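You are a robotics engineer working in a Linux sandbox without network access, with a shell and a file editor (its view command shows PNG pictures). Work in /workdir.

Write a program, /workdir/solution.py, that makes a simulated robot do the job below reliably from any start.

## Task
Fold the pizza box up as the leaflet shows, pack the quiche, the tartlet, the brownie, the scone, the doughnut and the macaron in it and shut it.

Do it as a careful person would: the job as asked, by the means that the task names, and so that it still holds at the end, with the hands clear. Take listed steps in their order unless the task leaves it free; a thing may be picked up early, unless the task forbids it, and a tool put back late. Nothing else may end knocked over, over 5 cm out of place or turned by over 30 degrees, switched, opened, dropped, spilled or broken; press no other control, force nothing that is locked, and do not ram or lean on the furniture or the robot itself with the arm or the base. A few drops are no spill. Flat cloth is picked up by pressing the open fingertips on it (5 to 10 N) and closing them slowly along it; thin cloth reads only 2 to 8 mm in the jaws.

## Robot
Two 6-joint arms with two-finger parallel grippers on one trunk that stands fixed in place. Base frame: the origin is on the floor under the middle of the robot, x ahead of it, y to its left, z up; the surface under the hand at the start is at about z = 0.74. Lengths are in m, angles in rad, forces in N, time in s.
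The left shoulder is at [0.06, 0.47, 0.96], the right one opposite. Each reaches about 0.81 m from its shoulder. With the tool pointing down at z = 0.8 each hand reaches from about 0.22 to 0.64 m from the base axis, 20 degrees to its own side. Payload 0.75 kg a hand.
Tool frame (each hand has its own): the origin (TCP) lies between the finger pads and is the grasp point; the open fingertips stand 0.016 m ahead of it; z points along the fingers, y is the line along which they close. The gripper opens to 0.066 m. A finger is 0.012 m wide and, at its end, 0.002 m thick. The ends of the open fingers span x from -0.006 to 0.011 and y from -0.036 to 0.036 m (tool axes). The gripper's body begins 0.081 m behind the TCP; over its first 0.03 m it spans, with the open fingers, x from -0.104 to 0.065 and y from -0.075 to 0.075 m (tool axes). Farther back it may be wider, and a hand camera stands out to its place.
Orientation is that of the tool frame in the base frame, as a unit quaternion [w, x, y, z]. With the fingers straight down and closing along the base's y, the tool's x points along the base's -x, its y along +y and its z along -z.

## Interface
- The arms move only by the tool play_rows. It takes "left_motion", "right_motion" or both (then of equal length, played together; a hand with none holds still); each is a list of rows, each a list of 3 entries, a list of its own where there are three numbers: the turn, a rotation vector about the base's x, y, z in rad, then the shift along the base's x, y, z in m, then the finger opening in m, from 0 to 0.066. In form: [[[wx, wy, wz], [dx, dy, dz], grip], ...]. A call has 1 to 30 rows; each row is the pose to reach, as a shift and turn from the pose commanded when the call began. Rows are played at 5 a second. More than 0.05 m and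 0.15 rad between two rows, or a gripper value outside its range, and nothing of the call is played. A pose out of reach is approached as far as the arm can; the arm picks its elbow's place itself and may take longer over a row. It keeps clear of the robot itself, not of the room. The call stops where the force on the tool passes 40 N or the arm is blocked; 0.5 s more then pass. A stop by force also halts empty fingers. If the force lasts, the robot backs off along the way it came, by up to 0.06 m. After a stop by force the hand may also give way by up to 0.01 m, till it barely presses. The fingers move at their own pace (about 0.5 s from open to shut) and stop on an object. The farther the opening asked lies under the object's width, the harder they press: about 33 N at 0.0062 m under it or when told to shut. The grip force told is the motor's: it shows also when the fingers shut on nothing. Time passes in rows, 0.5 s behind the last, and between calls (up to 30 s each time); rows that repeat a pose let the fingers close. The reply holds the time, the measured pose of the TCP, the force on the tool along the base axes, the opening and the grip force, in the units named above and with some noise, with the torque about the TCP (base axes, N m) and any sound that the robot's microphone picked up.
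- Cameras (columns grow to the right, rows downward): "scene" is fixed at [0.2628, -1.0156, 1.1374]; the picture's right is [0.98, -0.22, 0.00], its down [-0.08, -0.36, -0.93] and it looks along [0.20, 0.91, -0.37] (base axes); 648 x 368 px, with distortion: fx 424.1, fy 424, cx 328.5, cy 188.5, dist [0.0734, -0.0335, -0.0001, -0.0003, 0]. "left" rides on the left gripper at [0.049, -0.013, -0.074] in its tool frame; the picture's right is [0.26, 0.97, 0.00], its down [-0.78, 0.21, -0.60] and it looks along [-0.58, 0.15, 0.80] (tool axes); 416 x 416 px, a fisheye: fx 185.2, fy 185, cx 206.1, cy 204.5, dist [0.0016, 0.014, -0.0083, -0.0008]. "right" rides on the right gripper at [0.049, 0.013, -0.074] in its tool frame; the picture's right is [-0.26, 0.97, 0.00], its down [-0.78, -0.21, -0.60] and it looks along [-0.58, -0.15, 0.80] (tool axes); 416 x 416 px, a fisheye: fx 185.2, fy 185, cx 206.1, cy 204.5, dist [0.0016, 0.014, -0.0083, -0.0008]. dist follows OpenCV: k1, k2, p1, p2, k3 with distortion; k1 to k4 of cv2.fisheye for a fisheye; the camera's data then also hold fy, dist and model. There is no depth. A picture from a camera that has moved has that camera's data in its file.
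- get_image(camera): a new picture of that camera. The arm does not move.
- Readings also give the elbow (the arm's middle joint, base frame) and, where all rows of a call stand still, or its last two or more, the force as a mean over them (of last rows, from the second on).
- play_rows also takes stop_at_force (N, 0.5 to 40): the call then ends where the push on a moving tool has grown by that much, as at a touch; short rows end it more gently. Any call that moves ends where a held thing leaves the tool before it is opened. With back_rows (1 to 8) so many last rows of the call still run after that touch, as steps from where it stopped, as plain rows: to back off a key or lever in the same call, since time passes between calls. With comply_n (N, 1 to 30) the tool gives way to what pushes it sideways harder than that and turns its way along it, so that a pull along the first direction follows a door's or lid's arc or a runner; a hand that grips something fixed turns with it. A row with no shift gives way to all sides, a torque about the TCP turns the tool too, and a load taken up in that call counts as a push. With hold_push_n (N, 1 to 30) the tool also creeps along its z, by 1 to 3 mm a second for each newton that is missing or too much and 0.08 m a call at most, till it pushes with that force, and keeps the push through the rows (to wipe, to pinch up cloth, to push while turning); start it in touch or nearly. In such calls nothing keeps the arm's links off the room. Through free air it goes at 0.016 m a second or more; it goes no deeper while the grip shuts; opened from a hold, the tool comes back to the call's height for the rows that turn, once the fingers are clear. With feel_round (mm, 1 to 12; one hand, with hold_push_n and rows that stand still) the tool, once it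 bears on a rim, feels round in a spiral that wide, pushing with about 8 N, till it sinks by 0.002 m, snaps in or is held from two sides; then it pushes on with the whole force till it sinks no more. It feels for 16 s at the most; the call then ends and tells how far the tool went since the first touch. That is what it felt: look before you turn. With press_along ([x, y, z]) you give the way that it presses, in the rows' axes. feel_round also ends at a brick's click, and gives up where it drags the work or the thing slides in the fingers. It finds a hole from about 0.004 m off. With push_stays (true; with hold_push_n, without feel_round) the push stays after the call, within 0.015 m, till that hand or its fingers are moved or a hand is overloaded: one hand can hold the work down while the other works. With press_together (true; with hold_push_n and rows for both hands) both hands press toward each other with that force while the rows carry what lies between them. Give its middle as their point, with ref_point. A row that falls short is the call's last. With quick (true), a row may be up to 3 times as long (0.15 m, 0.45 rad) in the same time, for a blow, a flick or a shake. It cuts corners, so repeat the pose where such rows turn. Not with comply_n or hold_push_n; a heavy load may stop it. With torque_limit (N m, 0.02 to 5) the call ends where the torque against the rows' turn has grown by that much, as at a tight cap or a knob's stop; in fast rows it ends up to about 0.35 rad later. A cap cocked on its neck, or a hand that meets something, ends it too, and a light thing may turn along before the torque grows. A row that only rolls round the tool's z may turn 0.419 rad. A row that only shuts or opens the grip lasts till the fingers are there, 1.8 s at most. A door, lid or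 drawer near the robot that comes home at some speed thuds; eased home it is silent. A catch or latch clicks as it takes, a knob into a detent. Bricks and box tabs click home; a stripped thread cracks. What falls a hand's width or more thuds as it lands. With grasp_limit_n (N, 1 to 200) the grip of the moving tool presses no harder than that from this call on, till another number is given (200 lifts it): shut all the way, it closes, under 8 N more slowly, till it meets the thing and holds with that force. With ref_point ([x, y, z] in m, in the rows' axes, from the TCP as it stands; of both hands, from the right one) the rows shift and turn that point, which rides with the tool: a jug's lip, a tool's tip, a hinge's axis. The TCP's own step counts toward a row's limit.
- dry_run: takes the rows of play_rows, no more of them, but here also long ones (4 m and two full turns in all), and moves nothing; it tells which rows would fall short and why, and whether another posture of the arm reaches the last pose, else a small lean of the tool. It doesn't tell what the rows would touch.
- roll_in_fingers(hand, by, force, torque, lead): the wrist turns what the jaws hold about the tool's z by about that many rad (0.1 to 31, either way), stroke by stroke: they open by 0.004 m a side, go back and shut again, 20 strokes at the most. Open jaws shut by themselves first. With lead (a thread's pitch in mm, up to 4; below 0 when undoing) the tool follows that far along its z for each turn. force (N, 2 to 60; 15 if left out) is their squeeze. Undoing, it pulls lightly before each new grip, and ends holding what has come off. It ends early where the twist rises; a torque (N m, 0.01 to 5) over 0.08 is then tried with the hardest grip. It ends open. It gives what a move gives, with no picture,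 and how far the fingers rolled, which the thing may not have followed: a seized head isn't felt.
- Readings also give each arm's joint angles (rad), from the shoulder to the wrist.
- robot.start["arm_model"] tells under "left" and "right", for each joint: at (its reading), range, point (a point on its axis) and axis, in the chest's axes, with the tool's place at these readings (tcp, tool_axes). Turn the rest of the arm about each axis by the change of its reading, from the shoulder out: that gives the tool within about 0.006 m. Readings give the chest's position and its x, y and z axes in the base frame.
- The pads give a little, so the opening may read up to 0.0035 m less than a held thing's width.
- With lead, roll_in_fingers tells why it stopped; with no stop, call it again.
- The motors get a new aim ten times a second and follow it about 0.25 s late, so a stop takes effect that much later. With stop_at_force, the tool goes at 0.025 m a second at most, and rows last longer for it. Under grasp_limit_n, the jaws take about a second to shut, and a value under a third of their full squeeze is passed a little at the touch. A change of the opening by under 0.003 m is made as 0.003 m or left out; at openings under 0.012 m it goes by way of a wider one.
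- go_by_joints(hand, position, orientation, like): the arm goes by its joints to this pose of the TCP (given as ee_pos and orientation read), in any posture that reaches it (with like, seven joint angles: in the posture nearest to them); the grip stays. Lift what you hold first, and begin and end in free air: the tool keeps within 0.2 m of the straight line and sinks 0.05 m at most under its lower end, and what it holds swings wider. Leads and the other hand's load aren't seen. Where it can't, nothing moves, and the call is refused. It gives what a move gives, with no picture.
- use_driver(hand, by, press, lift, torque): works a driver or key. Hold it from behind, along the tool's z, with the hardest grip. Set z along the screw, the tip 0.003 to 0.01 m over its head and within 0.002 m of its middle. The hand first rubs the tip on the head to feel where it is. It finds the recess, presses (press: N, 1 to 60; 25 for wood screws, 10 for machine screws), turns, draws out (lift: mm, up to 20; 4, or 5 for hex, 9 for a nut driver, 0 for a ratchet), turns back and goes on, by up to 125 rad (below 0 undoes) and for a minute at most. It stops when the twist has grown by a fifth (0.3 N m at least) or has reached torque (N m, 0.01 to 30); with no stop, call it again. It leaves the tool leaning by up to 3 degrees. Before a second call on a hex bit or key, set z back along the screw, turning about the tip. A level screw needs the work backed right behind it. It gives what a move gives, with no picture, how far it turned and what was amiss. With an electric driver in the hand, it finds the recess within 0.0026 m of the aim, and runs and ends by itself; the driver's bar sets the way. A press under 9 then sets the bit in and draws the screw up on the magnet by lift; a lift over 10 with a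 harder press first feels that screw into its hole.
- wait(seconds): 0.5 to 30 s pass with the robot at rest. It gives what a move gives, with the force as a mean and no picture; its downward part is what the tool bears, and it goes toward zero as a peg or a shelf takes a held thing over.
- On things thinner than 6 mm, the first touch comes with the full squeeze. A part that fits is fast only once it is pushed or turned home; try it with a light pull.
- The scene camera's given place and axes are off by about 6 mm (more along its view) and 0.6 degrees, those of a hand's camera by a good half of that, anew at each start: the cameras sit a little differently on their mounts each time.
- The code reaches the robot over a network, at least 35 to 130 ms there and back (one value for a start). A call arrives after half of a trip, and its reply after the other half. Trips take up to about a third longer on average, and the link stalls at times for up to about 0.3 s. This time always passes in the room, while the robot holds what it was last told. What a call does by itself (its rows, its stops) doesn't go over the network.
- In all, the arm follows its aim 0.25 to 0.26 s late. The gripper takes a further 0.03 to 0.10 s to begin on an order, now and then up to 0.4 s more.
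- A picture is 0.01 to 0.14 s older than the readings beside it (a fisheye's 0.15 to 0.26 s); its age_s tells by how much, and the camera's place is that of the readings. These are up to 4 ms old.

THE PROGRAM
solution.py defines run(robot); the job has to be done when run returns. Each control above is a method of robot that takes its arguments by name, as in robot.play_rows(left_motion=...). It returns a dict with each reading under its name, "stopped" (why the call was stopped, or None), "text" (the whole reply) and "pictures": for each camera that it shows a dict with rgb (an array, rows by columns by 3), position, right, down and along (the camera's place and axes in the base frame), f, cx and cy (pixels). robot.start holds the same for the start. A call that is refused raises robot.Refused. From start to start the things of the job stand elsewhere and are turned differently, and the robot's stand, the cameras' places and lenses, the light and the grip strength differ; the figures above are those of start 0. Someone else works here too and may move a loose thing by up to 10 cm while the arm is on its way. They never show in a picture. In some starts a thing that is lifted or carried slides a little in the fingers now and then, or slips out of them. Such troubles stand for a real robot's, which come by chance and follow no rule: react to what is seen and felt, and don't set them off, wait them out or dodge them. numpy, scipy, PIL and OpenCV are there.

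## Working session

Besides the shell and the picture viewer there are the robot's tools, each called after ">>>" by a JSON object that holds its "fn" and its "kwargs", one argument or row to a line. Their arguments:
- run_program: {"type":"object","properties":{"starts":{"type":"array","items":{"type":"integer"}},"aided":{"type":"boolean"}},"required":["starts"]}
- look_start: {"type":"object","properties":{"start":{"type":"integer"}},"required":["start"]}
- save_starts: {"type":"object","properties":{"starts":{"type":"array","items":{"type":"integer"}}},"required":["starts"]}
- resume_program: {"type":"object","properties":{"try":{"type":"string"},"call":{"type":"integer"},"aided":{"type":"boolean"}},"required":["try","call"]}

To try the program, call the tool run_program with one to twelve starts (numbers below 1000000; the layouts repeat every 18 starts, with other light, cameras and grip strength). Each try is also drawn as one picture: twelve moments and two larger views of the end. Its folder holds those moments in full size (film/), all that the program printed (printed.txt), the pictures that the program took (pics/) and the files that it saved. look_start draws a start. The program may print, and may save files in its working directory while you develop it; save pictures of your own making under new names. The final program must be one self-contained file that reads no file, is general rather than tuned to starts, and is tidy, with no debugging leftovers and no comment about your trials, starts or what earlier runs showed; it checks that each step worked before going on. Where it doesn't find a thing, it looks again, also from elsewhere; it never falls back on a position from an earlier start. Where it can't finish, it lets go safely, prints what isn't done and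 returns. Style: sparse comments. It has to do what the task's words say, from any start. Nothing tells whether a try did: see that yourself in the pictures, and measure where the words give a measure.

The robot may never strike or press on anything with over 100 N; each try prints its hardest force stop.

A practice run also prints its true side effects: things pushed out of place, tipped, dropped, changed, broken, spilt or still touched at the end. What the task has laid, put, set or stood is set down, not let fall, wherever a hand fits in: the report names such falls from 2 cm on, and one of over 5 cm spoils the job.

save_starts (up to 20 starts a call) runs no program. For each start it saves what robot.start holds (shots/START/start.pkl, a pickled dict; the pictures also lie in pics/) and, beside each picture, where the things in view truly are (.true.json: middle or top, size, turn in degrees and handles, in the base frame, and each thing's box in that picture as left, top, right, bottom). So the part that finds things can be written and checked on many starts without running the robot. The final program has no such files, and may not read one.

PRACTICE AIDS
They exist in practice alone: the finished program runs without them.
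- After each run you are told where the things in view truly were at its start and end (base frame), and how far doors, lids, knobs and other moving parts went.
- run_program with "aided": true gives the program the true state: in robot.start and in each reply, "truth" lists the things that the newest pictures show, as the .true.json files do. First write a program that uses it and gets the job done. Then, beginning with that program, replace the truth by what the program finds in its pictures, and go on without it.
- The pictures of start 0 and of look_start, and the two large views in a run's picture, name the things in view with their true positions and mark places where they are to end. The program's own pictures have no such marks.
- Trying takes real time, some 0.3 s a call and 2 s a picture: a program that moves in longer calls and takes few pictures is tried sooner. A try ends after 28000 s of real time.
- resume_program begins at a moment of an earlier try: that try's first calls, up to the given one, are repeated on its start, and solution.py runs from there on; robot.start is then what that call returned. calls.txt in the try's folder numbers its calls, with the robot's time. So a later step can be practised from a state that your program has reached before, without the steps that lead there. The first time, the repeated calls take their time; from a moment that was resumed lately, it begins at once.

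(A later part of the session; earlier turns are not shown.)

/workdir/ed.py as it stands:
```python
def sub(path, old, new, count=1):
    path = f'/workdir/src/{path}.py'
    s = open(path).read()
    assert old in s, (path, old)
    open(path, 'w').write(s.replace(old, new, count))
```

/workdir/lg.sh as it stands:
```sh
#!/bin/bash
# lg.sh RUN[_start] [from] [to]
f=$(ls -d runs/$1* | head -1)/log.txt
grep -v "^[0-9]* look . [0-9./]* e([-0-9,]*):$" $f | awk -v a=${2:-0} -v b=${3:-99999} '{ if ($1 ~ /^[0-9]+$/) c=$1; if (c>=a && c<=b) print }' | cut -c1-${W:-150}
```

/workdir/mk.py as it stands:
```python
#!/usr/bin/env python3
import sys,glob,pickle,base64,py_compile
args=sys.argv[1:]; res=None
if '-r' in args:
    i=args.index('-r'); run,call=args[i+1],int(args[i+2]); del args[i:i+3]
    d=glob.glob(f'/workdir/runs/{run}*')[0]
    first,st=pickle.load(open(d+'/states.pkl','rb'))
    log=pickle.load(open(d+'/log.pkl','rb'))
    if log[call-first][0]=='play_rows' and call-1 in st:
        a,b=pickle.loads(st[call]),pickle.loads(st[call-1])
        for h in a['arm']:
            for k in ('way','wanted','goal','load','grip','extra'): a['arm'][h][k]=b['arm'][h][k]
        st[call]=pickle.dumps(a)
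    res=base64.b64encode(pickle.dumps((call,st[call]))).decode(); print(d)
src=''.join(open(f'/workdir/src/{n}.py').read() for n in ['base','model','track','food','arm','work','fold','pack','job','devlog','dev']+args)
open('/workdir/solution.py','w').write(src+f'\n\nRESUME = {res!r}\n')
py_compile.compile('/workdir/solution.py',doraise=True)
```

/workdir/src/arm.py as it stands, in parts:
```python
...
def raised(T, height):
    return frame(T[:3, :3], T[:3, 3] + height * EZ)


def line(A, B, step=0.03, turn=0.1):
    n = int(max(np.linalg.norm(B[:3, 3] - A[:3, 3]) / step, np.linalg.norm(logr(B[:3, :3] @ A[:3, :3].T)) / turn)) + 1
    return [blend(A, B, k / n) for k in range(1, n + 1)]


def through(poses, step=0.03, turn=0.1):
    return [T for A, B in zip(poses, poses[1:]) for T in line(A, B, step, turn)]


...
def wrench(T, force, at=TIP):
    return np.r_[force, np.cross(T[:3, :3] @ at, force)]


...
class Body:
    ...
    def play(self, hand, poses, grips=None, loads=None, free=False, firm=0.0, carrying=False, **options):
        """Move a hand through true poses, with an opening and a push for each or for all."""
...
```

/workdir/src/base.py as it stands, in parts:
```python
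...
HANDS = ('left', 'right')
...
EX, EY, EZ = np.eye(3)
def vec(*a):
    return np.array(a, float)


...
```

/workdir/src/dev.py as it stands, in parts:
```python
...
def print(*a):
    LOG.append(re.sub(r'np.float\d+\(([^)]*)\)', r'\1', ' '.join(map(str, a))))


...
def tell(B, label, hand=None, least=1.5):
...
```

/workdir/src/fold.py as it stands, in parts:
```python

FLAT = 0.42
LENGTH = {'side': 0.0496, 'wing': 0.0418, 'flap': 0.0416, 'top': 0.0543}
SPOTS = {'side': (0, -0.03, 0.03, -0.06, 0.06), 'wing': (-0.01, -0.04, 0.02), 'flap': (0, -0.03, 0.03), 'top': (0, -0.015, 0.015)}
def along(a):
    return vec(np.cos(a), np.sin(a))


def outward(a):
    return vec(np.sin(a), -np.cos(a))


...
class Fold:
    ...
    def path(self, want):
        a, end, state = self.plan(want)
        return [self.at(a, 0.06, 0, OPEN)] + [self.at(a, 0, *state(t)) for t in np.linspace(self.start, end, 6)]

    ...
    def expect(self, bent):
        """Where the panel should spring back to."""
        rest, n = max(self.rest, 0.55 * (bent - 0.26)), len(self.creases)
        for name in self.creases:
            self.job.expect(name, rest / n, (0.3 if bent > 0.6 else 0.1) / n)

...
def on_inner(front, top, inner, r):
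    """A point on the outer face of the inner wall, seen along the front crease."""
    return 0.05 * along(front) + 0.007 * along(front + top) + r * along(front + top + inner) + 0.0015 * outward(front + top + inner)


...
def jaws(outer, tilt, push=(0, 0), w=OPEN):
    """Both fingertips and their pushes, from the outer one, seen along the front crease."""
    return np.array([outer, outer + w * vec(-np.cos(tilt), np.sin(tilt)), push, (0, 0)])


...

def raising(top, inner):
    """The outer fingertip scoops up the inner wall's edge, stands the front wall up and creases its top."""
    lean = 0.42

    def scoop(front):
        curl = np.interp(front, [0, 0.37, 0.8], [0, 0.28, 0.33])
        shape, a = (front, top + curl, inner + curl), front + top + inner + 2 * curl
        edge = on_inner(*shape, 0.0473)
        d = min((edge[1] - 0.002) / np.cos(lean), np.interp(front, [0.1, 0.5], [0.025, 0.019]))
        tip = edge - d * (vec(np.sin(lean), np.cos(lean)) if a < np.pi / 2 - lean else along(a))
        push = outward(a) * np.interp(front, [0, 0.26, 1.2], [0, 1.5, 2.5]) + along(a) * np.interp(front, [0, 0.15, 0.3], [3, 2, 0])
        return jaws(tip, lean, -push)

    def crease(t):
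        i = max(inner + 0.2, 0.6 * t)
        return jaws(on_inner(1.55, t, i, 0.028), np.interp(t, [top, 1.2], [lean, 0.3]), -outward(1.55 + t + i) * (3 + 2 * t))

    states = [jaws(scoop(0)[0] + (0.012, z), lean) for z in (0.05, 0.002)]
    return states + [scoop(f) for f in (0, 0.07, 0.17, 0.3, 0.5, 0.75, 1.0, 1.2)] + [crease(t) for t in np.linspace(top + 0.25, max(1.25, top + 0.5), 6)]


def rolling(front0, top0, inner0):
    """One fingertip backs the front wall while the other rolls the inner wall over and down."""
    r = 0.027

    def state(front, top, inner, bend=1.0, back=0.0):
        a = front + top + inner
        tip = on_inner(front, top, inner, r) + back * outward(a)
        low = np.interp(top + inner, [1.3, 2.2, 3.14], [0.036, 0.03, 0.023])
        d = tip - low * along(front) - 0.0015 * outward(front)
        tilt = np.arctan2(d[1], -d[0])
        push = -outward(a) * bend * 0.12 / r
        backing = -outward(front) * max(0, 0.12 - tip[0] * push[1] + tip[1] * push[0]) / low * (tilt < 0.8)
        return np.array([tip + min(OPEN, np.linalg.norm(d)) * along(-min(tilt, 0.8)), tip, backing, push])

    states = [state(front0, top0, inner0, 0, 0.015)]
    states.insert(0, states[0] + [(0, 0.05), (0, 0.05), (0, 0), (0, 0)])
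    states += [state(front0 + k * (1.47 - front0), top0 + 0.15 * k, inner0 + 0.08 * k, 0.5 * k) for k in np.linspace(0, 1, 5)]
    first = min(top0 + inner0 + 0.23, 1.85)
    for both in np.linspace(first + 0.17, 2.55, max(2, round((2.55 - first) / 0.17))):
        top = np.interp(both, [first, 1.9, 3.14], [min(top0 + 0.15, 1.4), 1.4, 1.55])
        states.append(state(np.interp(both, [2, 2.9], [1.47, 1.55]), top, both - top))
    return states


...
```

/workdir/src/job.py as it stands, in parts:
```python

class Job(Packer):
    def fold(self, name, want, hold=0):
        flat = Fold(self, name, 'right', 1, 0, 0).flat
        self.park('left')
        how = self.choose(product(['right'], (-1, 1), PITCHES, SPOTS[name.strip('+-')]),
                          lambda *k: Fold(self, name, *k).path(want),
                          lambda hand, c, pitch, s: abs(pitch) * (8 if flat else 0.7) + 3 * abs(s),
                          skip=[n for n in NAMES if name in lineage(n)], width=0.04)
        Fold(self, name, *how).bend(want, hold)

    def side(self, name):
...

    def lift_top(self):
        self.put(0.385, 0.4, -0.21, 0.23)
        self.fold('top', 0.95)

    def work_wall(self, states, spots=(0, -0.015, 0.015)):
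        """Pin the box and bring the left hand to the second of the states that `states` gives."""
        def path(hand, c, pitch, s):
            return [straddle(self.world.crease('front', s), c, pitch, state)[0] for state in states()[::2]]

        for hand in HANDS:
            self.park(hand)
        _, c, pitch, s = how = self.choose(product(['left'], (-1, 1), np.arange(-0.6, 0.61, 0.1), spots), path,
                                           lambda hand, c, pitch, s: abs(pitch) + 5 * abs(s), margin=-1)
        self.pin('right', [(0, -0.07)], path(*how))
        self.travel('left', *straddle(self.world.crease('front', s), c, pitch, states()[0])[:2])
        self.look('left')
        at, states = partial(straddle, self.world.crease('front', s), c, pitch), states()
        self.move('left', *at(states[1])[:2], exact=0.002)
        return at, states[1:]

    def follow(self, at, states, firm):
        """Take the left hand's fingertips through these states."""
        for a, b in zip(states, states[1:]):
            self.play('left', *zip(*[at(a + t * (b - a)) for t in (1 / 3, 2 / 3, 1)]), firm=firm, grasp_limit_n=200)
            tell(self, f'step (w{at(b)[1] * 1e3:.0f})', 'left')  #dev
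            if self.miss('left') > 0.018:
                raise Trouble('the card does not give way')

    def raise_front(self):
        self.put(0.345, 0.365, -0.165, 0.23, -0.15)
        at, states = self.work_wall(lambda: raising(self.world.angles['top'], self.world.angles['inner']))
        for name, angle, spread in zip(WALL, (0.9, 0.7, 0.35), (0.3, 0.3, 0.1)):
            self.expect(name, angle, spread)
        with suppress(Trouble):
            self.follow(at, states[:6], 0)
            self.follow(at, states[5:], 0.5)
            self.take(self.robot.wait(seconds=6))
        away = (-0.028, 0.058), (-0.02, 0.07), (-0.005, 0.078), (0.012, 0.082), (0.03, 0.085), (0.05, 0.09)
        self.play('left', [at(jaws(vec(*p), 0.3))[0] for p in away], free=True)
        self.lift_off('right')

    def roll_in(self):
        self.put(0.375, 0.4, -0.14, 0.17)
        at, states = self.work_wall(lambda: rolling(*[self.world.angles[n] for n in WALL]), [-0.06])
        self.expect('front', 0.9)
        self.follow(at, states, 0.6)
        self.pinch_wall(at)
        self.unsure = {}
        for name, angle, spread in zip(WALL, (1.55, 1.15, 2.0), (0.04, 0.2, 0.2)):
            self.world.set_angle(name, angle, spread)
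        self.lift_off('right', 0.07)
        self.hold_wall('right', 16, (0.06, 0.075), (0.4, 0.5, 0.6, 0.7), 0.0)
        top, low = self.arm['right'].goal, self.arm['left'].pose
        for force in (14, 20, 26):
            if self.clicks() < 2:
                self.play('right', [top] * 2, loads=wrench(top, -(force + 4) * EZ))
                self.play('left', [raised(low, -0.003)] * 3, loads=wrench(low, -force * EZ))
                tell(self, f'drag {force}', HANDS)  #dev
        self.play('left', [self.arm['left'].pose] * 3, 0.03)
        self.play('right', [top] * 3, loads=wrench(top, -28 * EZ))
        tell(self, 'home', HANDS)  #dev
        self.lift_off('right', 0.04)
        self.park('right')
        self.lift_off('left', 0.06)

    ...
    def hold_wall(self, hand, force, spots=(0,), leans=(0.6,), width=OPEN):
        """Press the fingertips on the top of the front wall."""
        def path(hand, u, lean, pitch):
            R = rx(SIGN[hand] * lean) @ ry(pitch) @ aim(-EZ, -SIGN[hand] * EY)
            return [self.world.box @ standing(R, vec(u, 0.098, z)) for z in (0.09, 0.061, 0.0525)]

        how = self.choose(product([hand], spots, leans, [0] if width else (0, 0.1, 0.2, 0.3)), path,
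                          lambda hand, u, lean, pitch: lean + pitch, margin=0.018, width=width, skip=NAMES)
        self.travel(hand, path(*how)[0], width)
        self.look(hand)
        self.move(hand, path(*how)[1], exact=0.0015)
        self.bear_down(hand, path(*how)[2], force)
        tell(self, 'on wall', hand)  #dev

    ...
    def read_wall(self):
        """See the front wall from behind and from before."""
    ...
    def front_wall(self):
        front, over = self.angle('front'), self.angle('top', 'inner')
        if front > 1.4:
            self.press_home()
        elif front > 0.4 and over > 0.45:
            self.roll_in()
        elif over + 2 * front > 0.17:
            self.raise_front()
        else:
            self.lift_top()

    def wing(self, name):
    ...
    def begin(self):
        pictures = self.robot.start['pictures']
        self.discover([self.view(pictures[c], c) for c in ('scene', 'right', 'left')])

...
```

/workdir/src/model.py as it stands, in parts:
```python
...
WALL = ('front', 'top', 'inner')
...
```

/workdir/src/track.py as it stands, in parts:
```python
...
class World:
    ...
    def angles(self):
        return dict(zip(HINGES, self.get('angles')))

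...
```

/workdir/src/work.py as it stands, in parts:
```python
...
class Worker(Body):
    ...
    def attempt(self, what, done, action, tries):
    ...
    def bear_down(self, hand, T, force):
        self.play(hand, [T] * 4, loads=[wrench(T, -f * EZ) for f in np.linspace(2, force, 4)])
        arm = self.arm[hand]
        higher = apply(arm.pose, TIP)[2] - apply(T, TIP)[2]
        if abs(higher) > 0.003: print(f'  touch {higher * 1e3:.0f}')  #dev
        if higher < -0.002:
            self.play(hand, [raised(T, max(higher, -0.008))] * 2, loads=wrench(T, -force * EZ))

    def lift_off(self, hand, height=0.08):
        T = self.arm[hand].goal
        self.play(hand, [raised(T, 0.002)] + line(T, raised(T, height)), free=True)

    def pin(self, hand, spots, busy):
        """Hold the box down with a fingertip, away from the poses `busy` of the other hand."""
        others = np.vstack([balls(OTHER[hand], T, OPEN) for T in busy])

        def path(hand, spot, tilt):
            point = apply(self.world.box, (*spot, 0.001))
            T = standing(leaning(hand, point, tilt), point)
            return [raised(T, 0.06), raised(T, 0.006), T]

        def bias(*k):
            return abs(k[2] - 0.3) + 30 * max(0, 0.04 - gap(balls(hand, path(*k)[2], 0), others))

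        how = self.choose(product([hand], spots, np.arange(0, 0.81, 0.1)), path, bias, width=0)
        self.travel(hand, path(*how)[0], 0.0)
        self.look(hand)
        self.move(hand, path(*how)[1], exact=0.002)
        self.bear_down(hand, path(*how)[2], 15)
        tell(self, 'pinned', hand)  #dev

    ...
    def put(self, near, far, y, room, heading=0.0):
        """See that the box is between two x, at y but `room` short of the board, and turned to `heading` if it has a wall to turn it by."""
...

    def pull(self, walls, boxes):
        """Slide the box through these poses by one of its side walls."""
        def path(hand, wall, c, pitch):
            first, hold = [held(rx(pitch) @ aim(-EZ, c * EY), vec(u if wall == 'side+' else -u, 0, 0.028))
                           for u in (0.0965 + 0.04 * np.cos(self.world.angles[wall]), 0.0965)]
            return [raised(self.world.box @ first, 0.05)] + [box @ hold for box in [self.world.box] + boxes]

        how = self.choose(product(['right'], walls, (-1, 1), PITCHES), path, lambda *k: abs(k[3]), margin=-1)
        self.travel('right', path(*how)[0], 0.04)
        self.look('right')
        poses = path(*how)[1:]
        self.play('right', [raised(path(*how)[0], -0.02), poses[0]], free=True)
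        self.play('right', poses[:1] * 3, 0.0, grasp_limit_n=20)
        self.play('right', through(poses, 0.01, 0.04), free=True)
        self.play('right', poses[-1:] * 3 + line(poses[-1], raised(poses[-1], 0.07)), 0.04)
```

```bash
cd /workdir; cp src/fold.py src/fold_v2.py; cp src/job.py src/job_v2.py; python3 - <<'EOF'
import sys
sys.path.insert(0,'/workdir')
from ed import sub
s = open('/workdir/src/fold.py').read()
a, b = s.index('def raising('), s.index('def rolling(')
new = '''def raising(front0, top, inner):
    """The outer fingertip lifts the inner wall's edge, gets under it, stands the front wall up and creases its top."""
    lean, flat = 0.42, on_inner(front0, top, inner, 0.0473)[1] < 0.007

    def scoop(front):
        curl = np.clip(front / 0.28, 0, 1) * np.minimum(0.14 + 0.4 * vec(top, inner), 0.25)
        shape = front, top + curl[0], inner + curl[1]
        edge, a = on_inner(*shape, 0.0473), sum(shape)
        d = min((edge[1] + 0.0015) / np.cos(lean), np.interp(front, [0.3, 0.6], [0 if flat else 0.025, 0.019]))
        tip = edge - d * (vec(np.sin(lean), np.cos(lean)) if a < np.pi / 2 - lean else along(a))
        push = outward(a) * np.interp(front, [0, 0.26, 1.2], [-3 * flat, 2, 2.5]) + along(a) * np.interp(front, [0.3, 0.6], [13 if flat else 3, 0])
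        return jaws(tip, lean, -push)

    def crease(t):
        i = inner + 0.25
        return jaws(on_inner(1.55, t, i, 0.028), np.interp(t, [top, 1.2], [lean, 0.3]), -outward(1.55 + t + i) * 7)

    edge = scoop(front0 * (not flat))[0]
    states = [jaws(vec(edge[0] + x, z), lean, (0, -f)) for x, z, f in ((0.012, 0.05, 0), (0.012, 0.004, 0), (0.008, 0, 3), (0, 0, 3))]
    return states + [scoop(f) for f in (0, 0.05, 0.12, 0.2, 0.3, 0.45, 0.6, 0.8, 1.0, 1.2) if flat or f > front0] + \\
        [crease(t) for t in np.linspace(top + 0.15, max(1.45, top + 0.5), 6)]


'''
open('/workdir/src/fold.py', 'w').write(s[:a] + new + s[b:])
sub('job', '''        at, states = self.work_wall(lambda: raising(self.world.angles['top'], self.world.angles['inner']))''',
'''        at, states = self.work_wall(lambda: raising(*[self.world.angles[n] for n in WALL]), force=28)''')
sub('job', '''            self.follow(at, states[:6], 0)
            self.follow(at, states[5:], 0.5)''', '''            self.follow(at, states[:-8], 0)
            self.follow(at, states[-9:], 0.5)''')
sub('job', 'def work_wall(self, states, spots=(0, -0.015, 0.015)):', 'def work_wall(self, states, spots=(0, -0.015, 0.015), force=15):')
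sub('job', "self.pin('right', [(0, -0.07)], path(*how))", "self.pin('right', [(0, -0.07)], path(*how), force)")
sub('work', 'def pin(self, hand, spots, busy):', 'def pin(self, hand, spots, busy, force=15):')
sub('work', 'self.bear_down(hand, path(*how)[2], 15)', 'self.bear_down(hand, path(*how)[2], force)')
sub('job', '''        elif over + 2 * front > 0.17:
            self.raise_front()
        else:
            self.lift_top()
''', '''        else:
            self.raise_front()
''')
sub('job', '''    def lift_top(self):
        self.put(0.385, 0.4, -0.21, 0.23)
        self.fold('top', 0.95)

''', '')
EOF
cat > src/x1.py <<'EOF'


def job(robot):
    B = begin(robot, Job)
    B.raise_front()
    B.read_wall()
EOF
./mk.py x1 -r 077_start2 374
```

```text
/workdir/runs/077_start2
```

>>> {"fn": "resume_program", "kwargs": {
  "try": "077_start2",
  "call": 374,
  "aided": true
}}

```text
start 2: the program ran to its end; ended at 737 s after 49 calls; force stops 1, the hardest at 40 N; side effects: none; picture: runs/083_start2/film.png
truly, at the start (base frame, m): pizza box middle [0.435, -0.269, 0.741], turned 176.0 degrees; quiche middle [0.49, 0.216, 0.759], turned -126.0 degrees; pizza box inside top [0.434, -0.27, 0.743], turned 176.0 degrees; tartlet middle [0.442, 0.15, 0.759], turned -126.0 degrees; brownie middle [0.557, 0.168, 0.76], turned -126.0 degrees; scone middle [0.509, 0.101, 0.763], turned -126.0 degrees; doughnut middle [0.623, 0.119, 0.761], turned -126.0 degrees; macaron middle [0.575, 0.053, 0.761], turned -126.0 degrees; pizza box right front ear middle [0.322, -0.133, 0.741], turned to -0.0 degrees (shut 90.0, open 0.0); pizza box front wall middle [0.443, -0.142, 0.741], turned to -0.0 degrees (shut 90.0, open 0.0); pizza box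 wall top middle [0.445, -0.114, 0.741], turned to -0.0 degrees (shut 90.0, open 0.0); pastry board middle [0.533, 0.134, 0.745], turned -126.0 degrees; pizza box inner wall middle [0.447, -0.086, 0.741], turned to 0.0 degrees (shut 90.0, open 0.0); pizza box right side middle [0.313, -0.26, 0.741], turned to 0.0 degrees (shut 90.0, open 0.0); pizza box left front ear middle [0.564, -0.15, 0.741], turned to -0.0 degrees (shut 90.0, open 0.0); pizza box right back ear middle [0.305, -0.386, 0.741], turned to 0.0 degrees (shut 90.0, open 0.0)
truly, at the end (base frame, m): pizza box middle [0.355, -0.168, 0.741], turned 171.0 degrees; quiche middle [0.49, 0.216, 0.759], turned -126.0 degrees; pizza box inside top [0.355, -0.17, 0.743], turned 171.0 degrees; tartlet middle [0.442, 0.15, 0.759], turned -126.0 degrees; brownie middle [0.557, 0.168, 0.76], turned -126.0 degrees; scone middle [0.509, 0.101, 0.763], turned -126.0 degrees; doughnut middle [0.623, 0.119, 0.761], turned -126.0 degrees; macaron middle [0.575, 0.053, 0.761], turned -126.0 degrees; pizza box right side middle [0.254, -0.152, 0.766], turned to 76.5 degrees (shut 90.0, open 0.0); pizza box right back ear middle [0.266, -0.254, 0.772], turned to 89.9 degrees (shut 90.0, open 0.0); pizza box right front ear middle [0.298, -0.059, 0.773], turned to 88.8 degrees (shut 90.0, open 0.0); pizza box inner wall middle [0.383, 0.013, 0.742], turned to -1.1 degrees (shut 90.0, open 0.0); pizza box wall top middle [0.379, -0.015, 0.742], turned to 0.2 degrees (shut 90.0, open 0.0); pizza box front wall middle [0.375, -0.043, 0.742], turned to 0.7 degrees (shut 90.0, open 0.0); pizza box left front ear middle [0.442, -0.082, 0.772], turned to 90.3 degrees (shut 90.0, open 0.0); pizza box back wall middle [0.336,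 -0.293, 0.742], turned to 0.1 degrees (shut 90.0, open 0.0)
truly, parts that move: pizza box right front ear turns from 90 (shut) to 0 (open) degrees: -0 at the start, -0 to 172 on the way, 88.8 at the end; pizza box front wall turns from 90 (shut) to 0 (open) degrees: -0 at the start, -0.3 to 13.7 on the way, 0.7 at the end; pizza box wall top turns from 90 (shut) to 0 (open) degrees: -0 at the start, -0.2 to 14.5 on the way, 0.2 at the end; pizza box inner wall turns from 90 (shut) to 0 (open) degrees: 0 at the start, -1.1 to 13.6 on the way, -1.1 at the end; pizza box right side turns from 90 (shut) to 0 (open) degrees: 0 at the start, 0 to 128.7 on the way, 76.5 at the end; pizza box left front ear turns from 90 (shut) to 0 (open) degrees: -0 at the start, -4.8 to 172 on the way, 90.3 at the end; pizza box right back ear turns from 90 (shut) to 0 (open) degrees: 0 at the start, 0 to 172 on the way, 89.9 at the end; pizza box back wall turns from 90 (shut) to 0 (open) degrees: -0 at the start, -0.3 to 0.6 on the way, 0.1 at the end
423 calls, cpu 10
  wall (233, -1.0, 3.0, -1.0) (169, -1.0, 66.0, 44.0)
```

```bash
cd /workdir; W=150 ./lg.sh 083 | head -60
```

```text
  chose right side- -1 0.0 cost 0.00 strain 0.00
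379 look r 0.90/95 e(4,-1,-1): s-=76 fe+=90 fe-=89 be+=90 be-=90 box(385,-225,742,0,t0)
383 put at [ 0.36  -0.168 -0.15 ]: box(356,-167,742,-9,t0) r(-2,0,-0) w40 g0 F(-0,-0,-0)
  chose left -1 -0.4 -0.02 cost 1.21 strain 0.74
  chose right [ 0.   -0.07] 0.2 cost 0.64 strain 0.23
389 look r 0.77/101 e(5,-1,-0): s+=79
391 pinned: r(-0,-1,1) w0 g0 F(-1,-2,34)
397 step (w66): l(-0,4,0) w66 g0 F(-5,8,10)
398 step (w66): l(3,7,0) w66 g1 F(-4,10,10)
399 step (w66): l(-2,-2,1) w66 g0 F(-0,11,3)
400 step (w66): front=2 l(-3,-1,-3) w66 g0 F(1,8,-2)
401 step (w66): front=5 top=4 inner=4 l(-3,-1,-4) w66 g1 F(1,8,-1)
402 step (w66): front=9 top=9 inner=8 l(-3,-2,-2) w66 g0 F(1,8,-1)
403 step (w66): front=14 top=11 inner=10 l(-3,-2,-3) w66 g0 F(2,6,-2)
404 step (w66): front=11 top=14 inner=14 l(-1,7,-6) w66 g1 F(-3,12,4)
405 step (w66): front=1 top=0 inner=-1 l(-3,-7,4) w66 g0 F(-1,2,1)
406 step (w66): l(-1,-5,4) w66 g0 F(-2,4,1)
407 step (w66): l(-1,-2,2) w66 g0 F(-2,3,1)
408 step (w66): l(-2,-1,-0) w66 g0 F(0,3,0)
409 step (w66): l(-10,-7,-2) w66 g0 F(-1,4,0)
410 step (w66): l(-4,-0,-5) w66 g0 F(-2,4,0)
411 step (w66): l(-1,3,-5) w66 g0 F(-2,4,0)
412 step (w66): l(2,5,-6) w66 g0 F(-1,4,1)
413 step (w66): l(4,7,-6) w66 g0 F(-2,4,0)
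414 step (w66): l(5,4,-0) w66 g0 F(-2,2,0)
  wall (233, -1.0, 3.0, -1.0) (169, -1.0, 66.0, 44.0)
423 look l 0.95/236 e(5,-1,-0) [front~-1 lead -1] [top~3 lead -1] [inner~-1 lead -1]:
```

```bash
cd /workdir; python3 - <<'EOF'
import sys
sys.path.insert(0,'/workdir')
from ed import sub
s = open('/workdir/src/fold.py').read()
a, b = s.index('def raising('), s.index('def rolling(')
new = '''def curled(front, top, inner):
    """The wall's angles as its edge is lifted, and where that edge is."""
    curl = np.clip(front / 0.28, 0, 1) * np.minimum(0.16 + 0.4 * vec(top, inner), 0.25)
    shape = front, top + curl[0], inner + curl[1]
    return on_inner(*shape, 0.0473), sum(shape)


def lifting():
    """The outer fingertip runs along the table into the edge of the flat wall, and lifts it by friction."""
    lean = 0.42
    states = [jaws(vec(x, z), lean, (0, -f)) for x, z, f in ((0.116, 0.05, 0), (0.116, 0.004, 0), (0.112, 0, 3), (0.104, 0, 3))]
    for front in (0, 0.05, 0.12, 0.2, 0.3, 0.45, 0.6, 0.75):
        edge, a = curled(front, 0, 0)
        states.append(jaws(edge, lean, -13 * along(0.8 * a) - np.interp(front, [0, 0.05, 0.26], [-3, 1, 3]) * outward(a)))
    return states + [jaws(curled(front, 0, 0)[0] + (x, 0), lean) for front, x in ((0.5, 0.005), (0.3, 0.015), (0.5, 0.04))]


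def raising(top, inner):
    """The outer fingertip scoops up the inner wall's edge, stands the front wall up and creases its top."""
    lean = 0.42

    def scoop(front):
        edge, a = curled(front, top, inner)
        d = min((edge[1] - 0.002) / np.cos(lean), np.interp(front, [0.1, 0.5], [0.025, 0.019]))
        tip = edge - d * (vec(np.sin(lean), np.cos(lean)) if a < np.pi / 2 - lean else along(a))
        push = outward(a) * np.interp(front, [0, 0.26, 1.2], [0, 1.5, 2.5]) + along(a) * np.interp(front, [0, 0.15, 0.3], [3, 2, 0])
        return jaws(tip, lean, -push)

    def crease(t):
        i = inner + 0.25
        return jaws(on_inner(1.55, t, i, 0.028), np.interp(t, [top, 1.2], [lean, 0.3]), -outward(1.55 + t + i) * 7)

    states = [jaws(scoop(0)[0] + (0.012, z), lean) for z in (0.05, 0.002)]
    return states + [scoop(f) for f in (0, 0.07, 0.17, 0.3, 0.5, 0.75, 1.0, 1.2)] + [crease(t) for t in np.linspace(top + 0.15, max(1.45, top + 0.5), 6)]


'''
open('/workdir/src/fold.py', 'w').write(s[:a] + new + s[b:])
sub('job', '''raising(*[self.world.angles[n] for n in WALL]), force=28)''', '''raising(self.world.angles['top'], self.world.angles['inner']))''')
sub('job', '''            self.follow(at, states[:-8], 0)
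            self.follow(at, states[-9:], 0.5)''', '''            self.follow(at, states[:6], 0)
            self.follow(at, states[5:], 0.5)''')
sub('job', '''        else:
            self.raise_front()
''', '''        elif over + 2 * front > 0.17:
            self.raise_front()
        else:
            self.lift_front()
''')
sub('job', '''    def raise_front(self):
        self.put(0.345, 0.365, -0.165, 0.23, -0.15)
''', '''    def lift_front(self):
        self.put(*RAISING)
        at, states = self.work_wall(lifting, force=26)
        self.expect('front', 0.25, 0.2)
        self.follow(at, states, 0)
        self.lift_off('right')

    def raise_front(self):
        self.put(*RAISING)
''')
sub('job', '''

class Job(Packer):''', '''

RAISING = 0.345, 0.365, -0.165, 0.23, -0.15


class Job(Packer):''') if '\n\nclass Job(Packer):' in open('/workdir/src/job.py').read() else print('no match')
EOF
head -5 src/job.py; grep -n "PACKING =" src/*.py
```

```text
RAISING = 0.345, 0.365, -0.165, 0.23, -0.15


src/pack.py:3:PACKING = 0.335, 0.352, -0.055, 0.12
```

```bash
cd /workdir; cat > src/x1.py <<'EOF'


def job(robot):
    B = begin(robot, Job)
    print(B.attempt('locking the front wall', B.wall_locked, B.front_wall, 3))
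EOF
./mk.py x1 -r 077_start2 374
```

```text
/workdir/runs/077_start2
```

>>> {"fn": "resume_program", "kwargs": {
  "try": "077_start2",
  "call": 374,
  "aided": true
}}

```text
start 2: the program ran to its end; ended at 823 s after 121 calls; force stops 1, the hardest at 40 N; side effects: none; picture: runs/084_start2/film.png
truly, at the start (base frame, m): pizza box middle [0.435, -0.269, 0.741], turned 176.0 degrees; quiche middle [0.49, 0.216, 0.759], turned -126.0 degrees; pizza box inside top [0.434, -0.27, 0.743], turned 176.0 degrees; tartlet middle [0.442, 0.15, 0.759], turned -126.0 degrees; brownie middle [0.557, 0.168, 0.76], turned -126.0 degrees; scone middle [0.509, 0.101, 0.763], turned -126.0 degrees; doughnut middle [0.623, 0.119, 0.761], turned -126.0 degrees; macaron middle [0.575, 0.053, 0.761], turned -126.0 degrees; pizza box right front ear middle [0.322, -0.133, 0.741], turned to -0.0 degrees (shut 90.0, open 0.0); pizza box front wall middle [0.443, -0.142, 0.741], turned to -0.0 degrees (shut 90.0, open 0.0); pizza box wall top middle [0.445, -0.114, 0.741], turned to -0.0 degrees (shut 90.0, open 0.0); pastry board middle [0.533, 0.134, 0.745], turned -126.0 degrees; pizza box inner wall middle [0.447, -0.086, 0.741], turned to 0.0 degrees (shut 90.0, open 0.0); pizza box right side middle [0.313, -0.26, 0.741], turned to 0.0 degrees (shut 90.0, open 0.0); pizza box left front ear middle [0.564, -0.15, 0.741], turned to -0.0 degrees (shut 90.0, open 0.0); pizza box right back ear middle [0.305, -0.386, 0.741], turned to 0.0 degrees (shut 90.0, open 0.0)
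truly, at the end (base frame, m): pizza box middle [0.357, -0.17, 0.741], turned 171.0 degrees; quiche middle [0.49, 0.216, 0.759], turned -126.0 degrees; pizza box inside top [0.357, -0.172, 0.743], turned 171.0 degrees; tartlet middle [0.442, 0.15, 0.759], turned -126.0 degrees; brownie middle [0.557, 0.168, 0.76], turned -126.0 degrees; scone middle [0.509, 0.101, 0.763], turned -126.0 degrees; doughnut middle [0.623, 0.119, 0.761], turned -126.0 degrees; macaron middle [0.575, 0.053, 0.761], turned -126.0 degrees; pizza box right side middle [0.256, -0.154, 0.766], turned to 76.5 degrees (shut 90.0, open 0.0); pizza box right back ear middle [0.267, -0.255, 0.772], turned to 89.9 degrees (shut 90.0, open 0.0); pizza box right front ear middle [0.3, -0.061, 0.773], turned to 88.8 degrees (shut 90.0, open 0.0); pizza box inner wall middle [0.386, 0.011, 0.742], turned to -0.7 degrees (shut 90.0, open 0.0); pizza box wall top middle [0.382, -0.017, 0.742], turned to -0.7 degrees (shut 90.0, open 0.0); pizza box front wall middle [0.377, -0.045, 0.742], turned to 0.7 degrees (shut 90.0, open 0.0); pizza box back wall middle [0.337, -0.295, 0.742], turned to 0.1 degrees (shut 90.0, open 0.0); pizza box left front ear middle [0.444, -0.085, 0.772], turned to 90.3 degrees (shut 90.0, open 0.0)
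truly, parts that move: pizza box right front ear turns from 90 (shut) to 0 (open) degrees: -0 at the start, -0 to 89 on the way, 88.8 at the end; pizza box front wall turns from 90 (shut) to 0 (open) degrees: -0 at the start, -0 to 14.7 on the way, 0.7 at the end; pizza box wall top turns from 90 (shut) to 0 (open) degrees: -0 at the start, -0.8 to 13.7 on the way, -0.7 at the end; pizza box inner wall turns from 90 (shut) to 0 (open) degrees: 0 at the start, -0.8 to 12.6 on the way, -0.7 at the end; pizza box right side turns from 90 (shut) to 0 (open) degrees: 0 at the start, 0 to 89.3 on the way, 76.5 at the end; pizza box left front ear turns from 90 (shut) to 0 (open) degrees: -0 at the start, -0 to 90.5 on the way, 90.3 at the end; pizza box right back ear turns from 90 (shut) to 0 (open) degrees: 0 at the start, 0 to 89.9 on the way, 89.9 at the end; pizza box back wall turns from 90 (shut) to 0 (open) degrees: -0.1 at the start, -0.4 to 0.3 on the way, 0.1 at the end
495 calls, cpu 32
  wall (236, -3.0, 6.0, -2.0) (171, 0.0, 63.0, 46.0)
locking the front wall: the card does not give way
  wall (234, -2.0, 5.0, -2.0) (172, -1.0, 63.0, 47.0)
False
```

```bash
cd /workdir; W=130 ./lg.sh 084 | grep -v "look r\|chose right" | sed -E 's/step \(w[0-9]+\)//; s/ w66 g[01]//' | head -100
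```

```text
  wall (231, -0.0, 0.0, 0.0) (176, 23.0, 28.0, 18.0)
380 look l 0.95/230 e(6,-0,-1): s-=76 fe+=90 fe-=89 be-=90 box(385,-225,742,0,t0)
380 == locking the front wall:
389 put at [ 0.36  -0.168 -0.15 ]: box(356,-169,742,-9,t0) r(-0,1,1) w40 g0 F(0,1,-1)
  chose left 1 -0.0 -0.02 cost 0.08 strain 0.00
397 pinned: r(-2,-3,0) w0 g0 F(-3,-4,26)
403 : l(1,4,-1) F(-2,5,4)
404 : l(4,8,-1) F(-2,5,4)
405 : l(-1,-1,1) F(-2,14,5)
406 : front=2 top=2 inner=2 l(-2,-1,-1) F(1,11,-1)
407 : front=5 top=7 inner=7 l(-0,-2,1) F(0,10,-1)
408 : front=0 top=-0 inner=-0 l(-20,-27,5) F(-0,1,-2)
locking the front wall: the card does not give way
417 look l 0.96/230 e(6,-1,-0) [front~-1 lead 12]:
  wall (234, -2.0, 4.0, -0.0) (171, -1.0, 63.0, 46.0)
423 == locking the front wall:
  chose left 1 -0.0 -0.02 cost 0.08 strain 0.00
432 pinned: r(-3,-1,1) w0 g9 F(-5,-2,30)
438 : l(1,2,-1) F(-5,7,7)
439 : l(4,7,-1) F(-4,8,8)
440 : l(0,-1,1) F(-0,15,4)
441 : front=2 top=2 inner=2 l(-0,-1,-2) F(2,11,-1)
442 : front=5 top=6 inner=6 l(0,-2,-2) F(1,11,-1)
443 : front=9 top=10 inner=10 l(0,-3,1) F(1,8,1)
444 : front=14 top=13 inner=12 l(-0,-4,0) F(3,6,0)
  stop left in row 3 (right hand): the force on the tool passed 
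locking the front wall: stopped in row 3 (right hand): the force on the tool passed its limit at 40 N (the readings are from after
453 look l 0.96/228 e(7,-1,-0) [front~-1 lead 15]: front=1 top=-1 inner=-1
  wall (236, -3.0, 6.0, -2.0) (171, 0.0, 63.0, 46.0)
459 look l 0.95/237 e(5,-2,-1) [top~6 !]:
459 == locking the front wall:
  chose left 1 -0.0 -0.02 cost 0.08 strain 0.00
468 pinned: r(-1,-2,1) w0 g18 F(-2,-2,38)
471 look l 0.93/114 e(6,-2,-0) [top~5 !]:
475 : l(-0,3,-1) F(-3,6,6)
476 : l(3,5,-1) F(-2,5,5)
477 : l(-0,-1,0) F(-1,12,4)
478 : front=3 top=2 inner=1 l(-0,-1,-2) F(1,9,-2)
479 : front=4 top=7 inner=7 l(-0,-2,-1) F(1,11,0)
480 : front=9 top=11 inner=10 l(-0,-3,2) F(2,8,-0)
481 : front=15 top=14 inner=13 l(-1,-4,1) w66 g2 F(2,7,-1)
482 : front=1 top=-1 inner=-1 l(-21,-24,2) F(-0,1,-1)
locking the front wall: the card does not give way
489 look l 0.96/228 e(5,-1,-1) [front~-2 lead 15] [top~5 !]:
  wall (234, -2.0, 5.0, -2.0) (172, -1.0, 63.0, 47.0)
495 look l 0.94/235 e(5,-1,-0) [top~5 !]:
False
```

```bash
cd /workdir; grep -n "def crease" -A8 src/track.py; grep -n "def set_angle" -B1 -A6 src/track.py; grep -n "def fit_wall" -A32 src/track.py
```

```text
160:    def crease(self, name, s=0.0):
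161-        """A frame on a crease, s from its middle: x toward the panel that hangs on it, z up from the other."""
162-        parent, at, way, _ = PANELS[name]
163-        x = vec(*way, 0)
164-        return self.frames()[parent] @ frame(np.array([x, np.cross(EZ, x), EZ]).T, vec(*at, 0) + s * np.abs(np.cross(x, EZ)))
165-
166-    def shadows(self, eye, z, turn):
167-        """The panels' outlines as they lie on the plane z when seen from `eye`, with the box turned so."""
168-        frames = panel_frames(frame(rz(turn), self.box[:3, 3]), self.angles)
151-
152:    def set_angle(self, name, value, spread=0.15):
153-        self.forget(self.at['angles'][HINGES.index(name)], value, spread)
154-
155-    def loosen(self, shift=0.003, turn=0.015):
156-        i, j = self.at['box'], self.at['angles']
157-        self.P[i, i] += vec(shift, shift, turn)**2
158-        self.P[j, j] += (np.abs(self.x[j]) > 0.05) * 0.015**2
352:    def fit_wall(self, views):
353-        """Fit the front wall from every shape in which it can rest; tells how well."""
354-        x, P, fits = self.x, self.P, []
355-        for front, over in [*product((0, .35, .7, 1.05), (0, .4, .8, 1.3, 1.9)), (1.57, 3.14)]:
356-            self.x, self.P, top = x.copy(), P.copy(), min(0.6 * over, 1.4)
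357-            for name, angle in zip(WALL, (front, top, over - top)):
358-                self.set_angle(name, angle, 0.13)
359-            for view in views:
360-                self.see(view, 25)
361-            front, top, inner = [self.angles[n] for n in WALL]
362-            if min(front, top, inner) > -0.2 and (top + inner > 2.8 if front > 1.3 else top + inner < 2.3):
363-                fits.append((sum(self.likeness(v, self.frames()) for v in views), self.x, self.P))
364-        _, self.x, self.P = max(fits, key=lambda k: k[0], default=(0, x, P))
365-        self.leads = {'wall': [(round(k[0]), *np.degrees(k[1][self.at['angles'][:3]]).round()) for k in sorted(fits, key=lambda k: -k[0])]}  #dev
366-        return min(self.agreement(v) for v in views)
367-
368-    def pull(self, view, seems):
369-        """Share out between the box and the camera that the box seems to be at `seems`."""
370-        local = vec((.1, .1, 0), (-.1, .1, 0), (.1, -.2, 0), (-.1, -.2, 0)).repeat(2, 0)
371-        grad, spread = np.tile(np.eye(3)[:2], (4, 1)), self.P.copy()
372-        seen = apply(inv(self.camera(view)) @ frame(rz(seems[2]), (*seems[:2], TABLE)), local)
373-
374-        def measure(_):
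375-            C, points = self.camera(view), apply(self.box, local)
376-            H = self.camera_rows(view, C, points, grad)
377-            H[:, self.at['box']] = np.c_[grad[:, :2], np.cross(points - self.box[:3, 3], grad)[:, 2]]
378-            return ((apply(C, seen) - points) * grad).sum(1), H, 0.006, 1.0
379-
380-        self.update(measure, 2)
381-        self.P = spread
382-
383-    def locate(self, views, span):
384-        """Find the box roughly from its brown outline, within `span` of where it was."""
```

```bash
cd /workdir; python3 - <<'EOF'
import sys
sys.path.insert(0,'/workdir')
from ed import sub
s = open('/workdir/src/fold.py').read()
a, b = s.index('def curled('), s.index('def rolling(')
new = '''def scoop(front, top=0.0, inner=0.0):
    """The outer fingertip under the inner wall's edge."""
    curl = np.clip(front / 0.28, 0, 1) * np.minimum(0.15 + 0.4 * vec(top, inner), 0.25)
    shape = front, top + curl[0], inner + curl[1]
    edge, a = on_inner(*shape, 0.0473), sum(shape)
    d = min((edge[1] - 0.002) / np.cos(LEAN), np.interp(front, [0.1, 0.5], [0.025, 0.019]))
    tip = edge - d * (vec(np.sin(LEAN), np.cos(LEAN)) if a < np.pi / 2 - LEAN else along(a))
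    push = outward(a) * np.interp(front, [0, 0.26, 1.2], [0, 2, 2.5]) + along(a) * np.interp(front, [0, 0.15, 0.3], [3, 2, 0])
    return jaws(tip, LEAN, -push)


def lifting():
    """In under the edge of the flat wall, up, and out again."""
    states = [jaws(vec(x, z), LEAN) for x, z in ((0.116, 0.05), (0.116, 0.002), (0.093, 0.002))]
    return states + [scoop(f) for f in (0.12, 0.2, 0.3, 0.5, 0.8, 0.5)] + [jaws(vec(0.125, 0.05), LEAN)]


def raising(top, inner):
    """Scoop the front wall up against the ears, and crease its top."""
    def crease(t):
        i = inner + 0.25
        return jaws(on_inner(1.55, t, i, 0.028), np.interp(t, [top, 1.2], [LEAN, 0.3]), -7 * outward(1.55 + t + i))

    states = [scoop(f, top, inner) for f in (0, 0.07, 0.17, 0.3, 0.5, 0.75, 1.0, 1.2)]
    states = [jaws(states[0][0] + (0.012, z), LEAN) for z in (0.05, 0.002)] + states
    return states + [crease(t) for t in np.linspace(top + 0.15, max(1.45, top + 0.5), 6)]


'''
s = s[:a] + new + s[b:]
s = s.replace('FLAT = 0.42\n', 'FLAT, LEAN = 0.42, 0.42\n')
open('/workdir/src/fold.py', 'w').write(s)
sub('job', '''        self.put(*RAISING)
        at, states = self.work_wall(lifting, force=26)
        self.expect('front', 0.25, 0.2)
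        self.follow(at, states, 0)
        self.lift_off('right')
''', '''        """Tip the box up by a side, so that a fingertip gets under the flat front wall and can crease it."""
        self.put(*RAISING)
        at, states = self.work_wall(lifting, [-0.065], lambda _: self.take_side(['side-'], [], -0.03))
        T = self.arm['right'].goal
        self.play('right', [raised(T, 0.01), raised(T, 0.02)])
        tell(self, 'tipped', HANDS)  #dev
        self.follow(at, states[:2], 0)
        self.play('right', [raised(T, 0.01), T, T], loads=[wrench(T, -f * EZ) for f in (0, 5, 10)])
        tell(self, 'down', HANDS)  #dev
        self.expect('front', 0.3, 0.2)
        self.follow(at, states[1:], 0)
        self.leave_side()
''')
sub('job', '''    def work_wall(self, states, spots=(0, -0.015, 0.015), force=15):
        """Pin the box and''', '''    def work_wall(self, states, spots, hold):
        """Hold the box and''')
sub('job', "self.pin('right', [(0, -0.07)], path(*how), force)", "hold(path(*how))")
sub('job', "self.world.angles['inner']))\n", "self.world.angles['inner']), (0, -0.015, 0.015),\n                                    partial(self.pin, 'right', [(0, -0.07)]))\n")
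sub('job', "for n in WALL]), [-0.06])", "for n in WALL]), [-0.06],\n                                    partial(self.pin, 'right', [(0, -0.07)]))")
sub('work', 'def pin(self, hand, spots, busy, force=15):', 'def pin(self, hand, spots, busy):')
sub('work', 'self.bear_down(hand, path(*how)[2], force)', 'self.bear_down(hand, path(*how)[2], 15)')
sub('work', '''    def pull(self, walls, boxes):
        """Slide the box through these poses by one of its side walls."""
''', '''    def pull(self, walls, boxes):
        """Slide the box through these poses by one of its side walls."""
        self.play('right', through(self.take_side(walls, boxes), 0.01, 0.04), free=True)
        self.leave_side()

    def take_side(self, walls, boxes, v=0.0):
        """Grip a side wall from above; tells the tool's poses for the box as it lies and as in `boxes`."""
''')
sub('work', "vec(u if wall == 'side+' else -u, 0, 0.028)", "vec(u if wall == 'side+' else -u, v, 0.028)")
sub('work', '''        self.play('right', through(poses, 0.01, 0.04), free=True)
        self.play('right', poses[-1:] * 3 + line(poses[-1], raised(poses[-1], 0.07)), 0.04)
''', '''        return poses

    def leave_side(self):
        T = self.arm['right'].goal
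        self.play('right', [T] * 3 + line(T, raised(T, 0.07)), 0.04)
''')
EOF
./mk.py x1 -r 077_start2 374
```

```text
/workdir/runs/077_start2
```

>>> {"fn": "resume_program", "kwargs": {
  "try": "077_start2",
  "call": 374,
  "aided": true
}}

```text
start 2: the program ran to its end; ended at 849 s after 129 calls; force stops 0; side effects: none; picture: runs/085_start2/film.png
truly, at the start (base frame, m): pizza box middle [0.435, -0.269, 0.741], turned 176.0 degrees; quiche middle [0.49, 0.216, 0.759], turned -126.0 degrees; pizza box inside top [0.434, -0.27, 0.743], turned 176.0 degrees; tartlet middle [0.442, 0.15, 0.759], turned -126.0 degrees; brownie middle [0.557, 0.168, 0.76], turned -126.0 degrees; scone middle [0.509, 0.101, 0.763], turned -126.0 degrees; doughnut middle [0.623, 0.119, 0.761], turned -126.0 degrees; macaron middle [0.575, 0.053, 0.761], turned -126.0 degrees; pizza box right front ear middle [0.322, -0.133, 0.741], turned to -0.0 degrees (shut 90.0, open 0.0); pizza box front wall middle [0.443, -0.142, 0.741], turned to -0.0 degrees (shut 90.0, open 0.0); pizza box wall top middle [0.445, -0.114, 0.741], turned to -0.0 degrees (shut 90.0, open 0.0); pastry board middle [0.533, 0.134, 0.745], turned -126.0 degrees; pizza box inner wall middle [0.447, -0.086, 0.741], turned to 0.0 degrees (shut 90.0, open 0.0); pizza box right side middle [0.313, -0.26, 0.741], turned to 0.0 degrees (shut 90.0, open 0.0); pizza box left front ear middle [0.564, -0.15, 0.741], turned to -0.0 degrees (shut 90.0, open 0.0); pizza box right back ear middle [0.305, -0.386, 0.741], turned to 0.0 degrees (shut 90.0, open 0.0)
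truly, at the end (base frame, m): pizza box middle [0.38, -0.138, 0.741], turned 179.0 degrees; quiche middle [0.49, 0.216, 0.759], turned -126.0 degrees; pizza box inside top [0.38, -0.14, 0.743], turned 179.0 degrees; tartlet middle [0.442, 0.15, 0.759], turned -126.0 degrees; brownie middle [0.557, 0.168, 0.76], turned -126.0 degrees; scone middle [0.509, 0.101, 0.763], turned -126.0 degrees; doughnut middle [0.623, 0.119, 0.761], turned -126.0 degrees; macaron middle [0.575, 0.053, 0.761], turned -126.0 degrees; pizza box inner wall middle [0.382, -0.018, 0.817], turned to 1.4 degrees (shut 90.0, open 0.0); pizza box wall top middle [0.382, -0.014, 0.79], turned to 32.4 degrees (shut 90.0, open 0.0); pizza box right side middle [0.277, -0.137, 0.766], turned to 73.2 degrees (shut 90.0, open 0.0); pizza box right back ear middle [0.302, -0.236, 0.774], turned to 89.8 degrees (shut 90.0, open 0.0); pizza box right front ear middle [0.306, -0.039, 0.774], turned to 89.0 degrees (shut 90.0, open 0.0); pizza box front wall middle [0.382, -0.025, 0.764], turned to 62.9 degrees (shut 90.0, open 0.0); pizza box left front ear middle [0.458, -0.041, 0.774], turned to 90.5 degrees (shut 90.0, open 0.0); pizza box back wall middle [0.379, -0.265, 0.742], turned to 0.0 degrees (shut 90.0, open 0.0)
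truly, parts that move: pizza box right front ear turns from 90 (shut) to 0 (open) degrees: -0 at the start, -0 to 152.2 on the way, 89 at the end; pizza box front wall turns from 90 (shut) to 0 (open) degrees: -0 at the start, -0 to 109.1 on the way, 62.9 at the end; pizza box wall top turns from 90 (shut) to 0 (open) degrees: -0 at the start, -0.2 to 58.9 on the way, 32.4 at the end; pizza box inner wall turns from 90 (shut) to 0 (open) degrees: 0 at the start, 0 to 10.3 on the way, 1.4 at the end; pizza box right side turns from 90 (shut) to 0 (open) degrees: 0 at the start, 0 to 89.7 on the way, 73.2 at the end; pizza box left front ear turns from 90 (shut) to 0 (open) degrees: -0 at the start, -0 to 90.5 on the way, 90.5 at the end; pizza box right back ear turns from 90 (shut) to 0 (open) degrees: 0 at the start, 0 to 89.9 on the way, 89.8 at the end; pizza box back wall turns from 90 (shut) to 0 (open) degrees: -0.1 at the start, -0.3 to 0.1 on the way, 0 at the end
503 calls, cpu 34
  wall (109, 57.0, 32.0, 24.0) (77, 51.0, 57.0, 36.0)
locking the front wall: the card does not give way
  wall (173, 64.0, 15.0, 8.0) (156, 57.0, 36.0, 22.0)
False
```

```bash
cd /workdir; cat > wl.sh <<'EOF'
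#!/bin/bash
W=${W:-130} ./lg.sh $1 $2 $3 | grep -v "look r\|chose right" | sed -E 's/step \(w[0-9]+\)//; s/ w66 g[01]//; s/ F\([-0-9,]*\)//g' | grep -v '^[0-9]* : l([-0-9,]*)$' | head -${N:-100}
EOF
chmod +x wl.sh; ./wl.sh 085
```

```text
  wall (229, -0.0, 0.0, 0.0) (177, 23.0, 28.0, 18.0)
380 look l 0.95/230 e(6,-1,-1): s-=76 fe+=90 fe-=89 be-=90 box(385,-225,742,0,t0)
380 == locking the front wall:
389 put at [ 0.36  -0.168 -0.15 ]: box(357,-168,741,-9,t0) r(-1,2,1) w40 g0
  chose left 1 -0.0 -0.06 cost 0.33 strain 0.00
  doubts {'side-': (76, 90)}
400 look l 0.70/170 e(5,-1,-1): s-=89 box(361,-168,741,-9,t0)
402 tipped: s-=84 box(357,-168,753,-9,t5) l(-0,-1,-0) r(0,-0,-1) w2 g23
404 down: s-=90 front=5 top=3 inner=2 box(355,-171,741,-9,t0) l(0,3,-1) r(-0,-1,1) w2 g23
407 : front=11 top=7 inner=6 l(3,6,-3)
408 : front=22 top=10 inner=9 l(3,4,-1)
409 : front=40 l(4,2,1)
410 : front=29 top=5 inner=4 l(-1,-2,1)
411 : front=16 top=1 inner=1 l(1,0,-1)
  wall (230, 15.0, 3.0, 1.0) (181, -1.0, 38.0, 22.0)
418 look l 0.92/235 e(5,-2,0) [front~15 lead -1]: s-=77
418 == locking the front wall:
  chose left -1 -0.6 -0.02 cost 1.23 strain 0.55
428 pinned: r(-1,-1,1) w0 g8
436 : front=25 l(-0,0,1)
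437 : front=33 top=4 inner=4 l(0,1,-0)
438 : front=45 top=7 inner=6 l(1,2,-0)
439 : front=59 l(1,1,1)
440 : front=69 l(2,3,0)
441 : fe-=105 front=94 l(-4,-2,-1)
442 : s+=75 fe-=126 front=97 top=12 inner=9 l(-4,-2,1)
443 : s-=73 fe-=148 front=102 l(-2,0,-3)
444 : s-=70 fe-=151 front=105 top=18 l(1,3,-0)
445 : s-=67 top=38 l(1,-1,2)
446 : s-=66 front=108 top=59 l(0,-2,3)
  wall (109, 57.0, 32.0, 24.0) (77, 51.0, 57.0, 36.0)
455 look l 0.57/195 e(-7,-3,2) [s+~77 !] [front~57 lead -1 !] [top~32 lead -1] [inner~24 lead -1 !]: s+=63 fe-=89 front=63 top=32 
455 == locking the front wall:
464 put at [ 0.38 -0.14  0.  ]: s-=77 box(381,-138,741,-1,t0) r(-3,0,-3) w40 g0
  chose left 1 -0.0 -0.06 cost 0.82 strain 0.52
472 pinned: r(-0,-1,1) w0 g17
475 look l 0.49/205 0.49/205 0.81/124 e(3,-5,0) [s+~76 !] [inner~22 !]:
477 : front=65 l(-1,0,-1) w46 g0
478 : front=73 l(0,1,0) w46 g0
479 : front=81 l(-0,1,-0) w46 g0
480 : fe-=95 front=90 l(-0,-1,-0) w46 g0
481 : fe-=109 front=94 top=40 l(-0,1,-1) w45 g0
482 : fe-=121 front=96 top=46 inner=4 l(-0,-1,-0) w42 g0
483 : fe-=126 top=50 l(2,-0,2) w43 g1
484 : fe-=132 front=98 top=54 inner=6 l(2,-1,4) w40 g1
485 : s-=74 fe-=136 l(1,-2,7) w38 g2
486 : top=57 inner=9 l(2,-2,12) w37 g0
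487 : l(2,-5,16) w34 g0
488 : front=99 top=58 l(2,-7,20) w30 g0
locking the front wall: the card does not give way
497 look l 0.74/174 e(2,-6,-0) [front~59 lead 28] [inner~21 !]: fe-=89 front=63 top=32 inner=1
  wall (173, 64.0, 15.0, 8.0) (156, 57.0, 36.0, 22.0)
503 look l 0.74/205 e(4,-8,-0) [top~15 !] [inner~8 !]:
False
```

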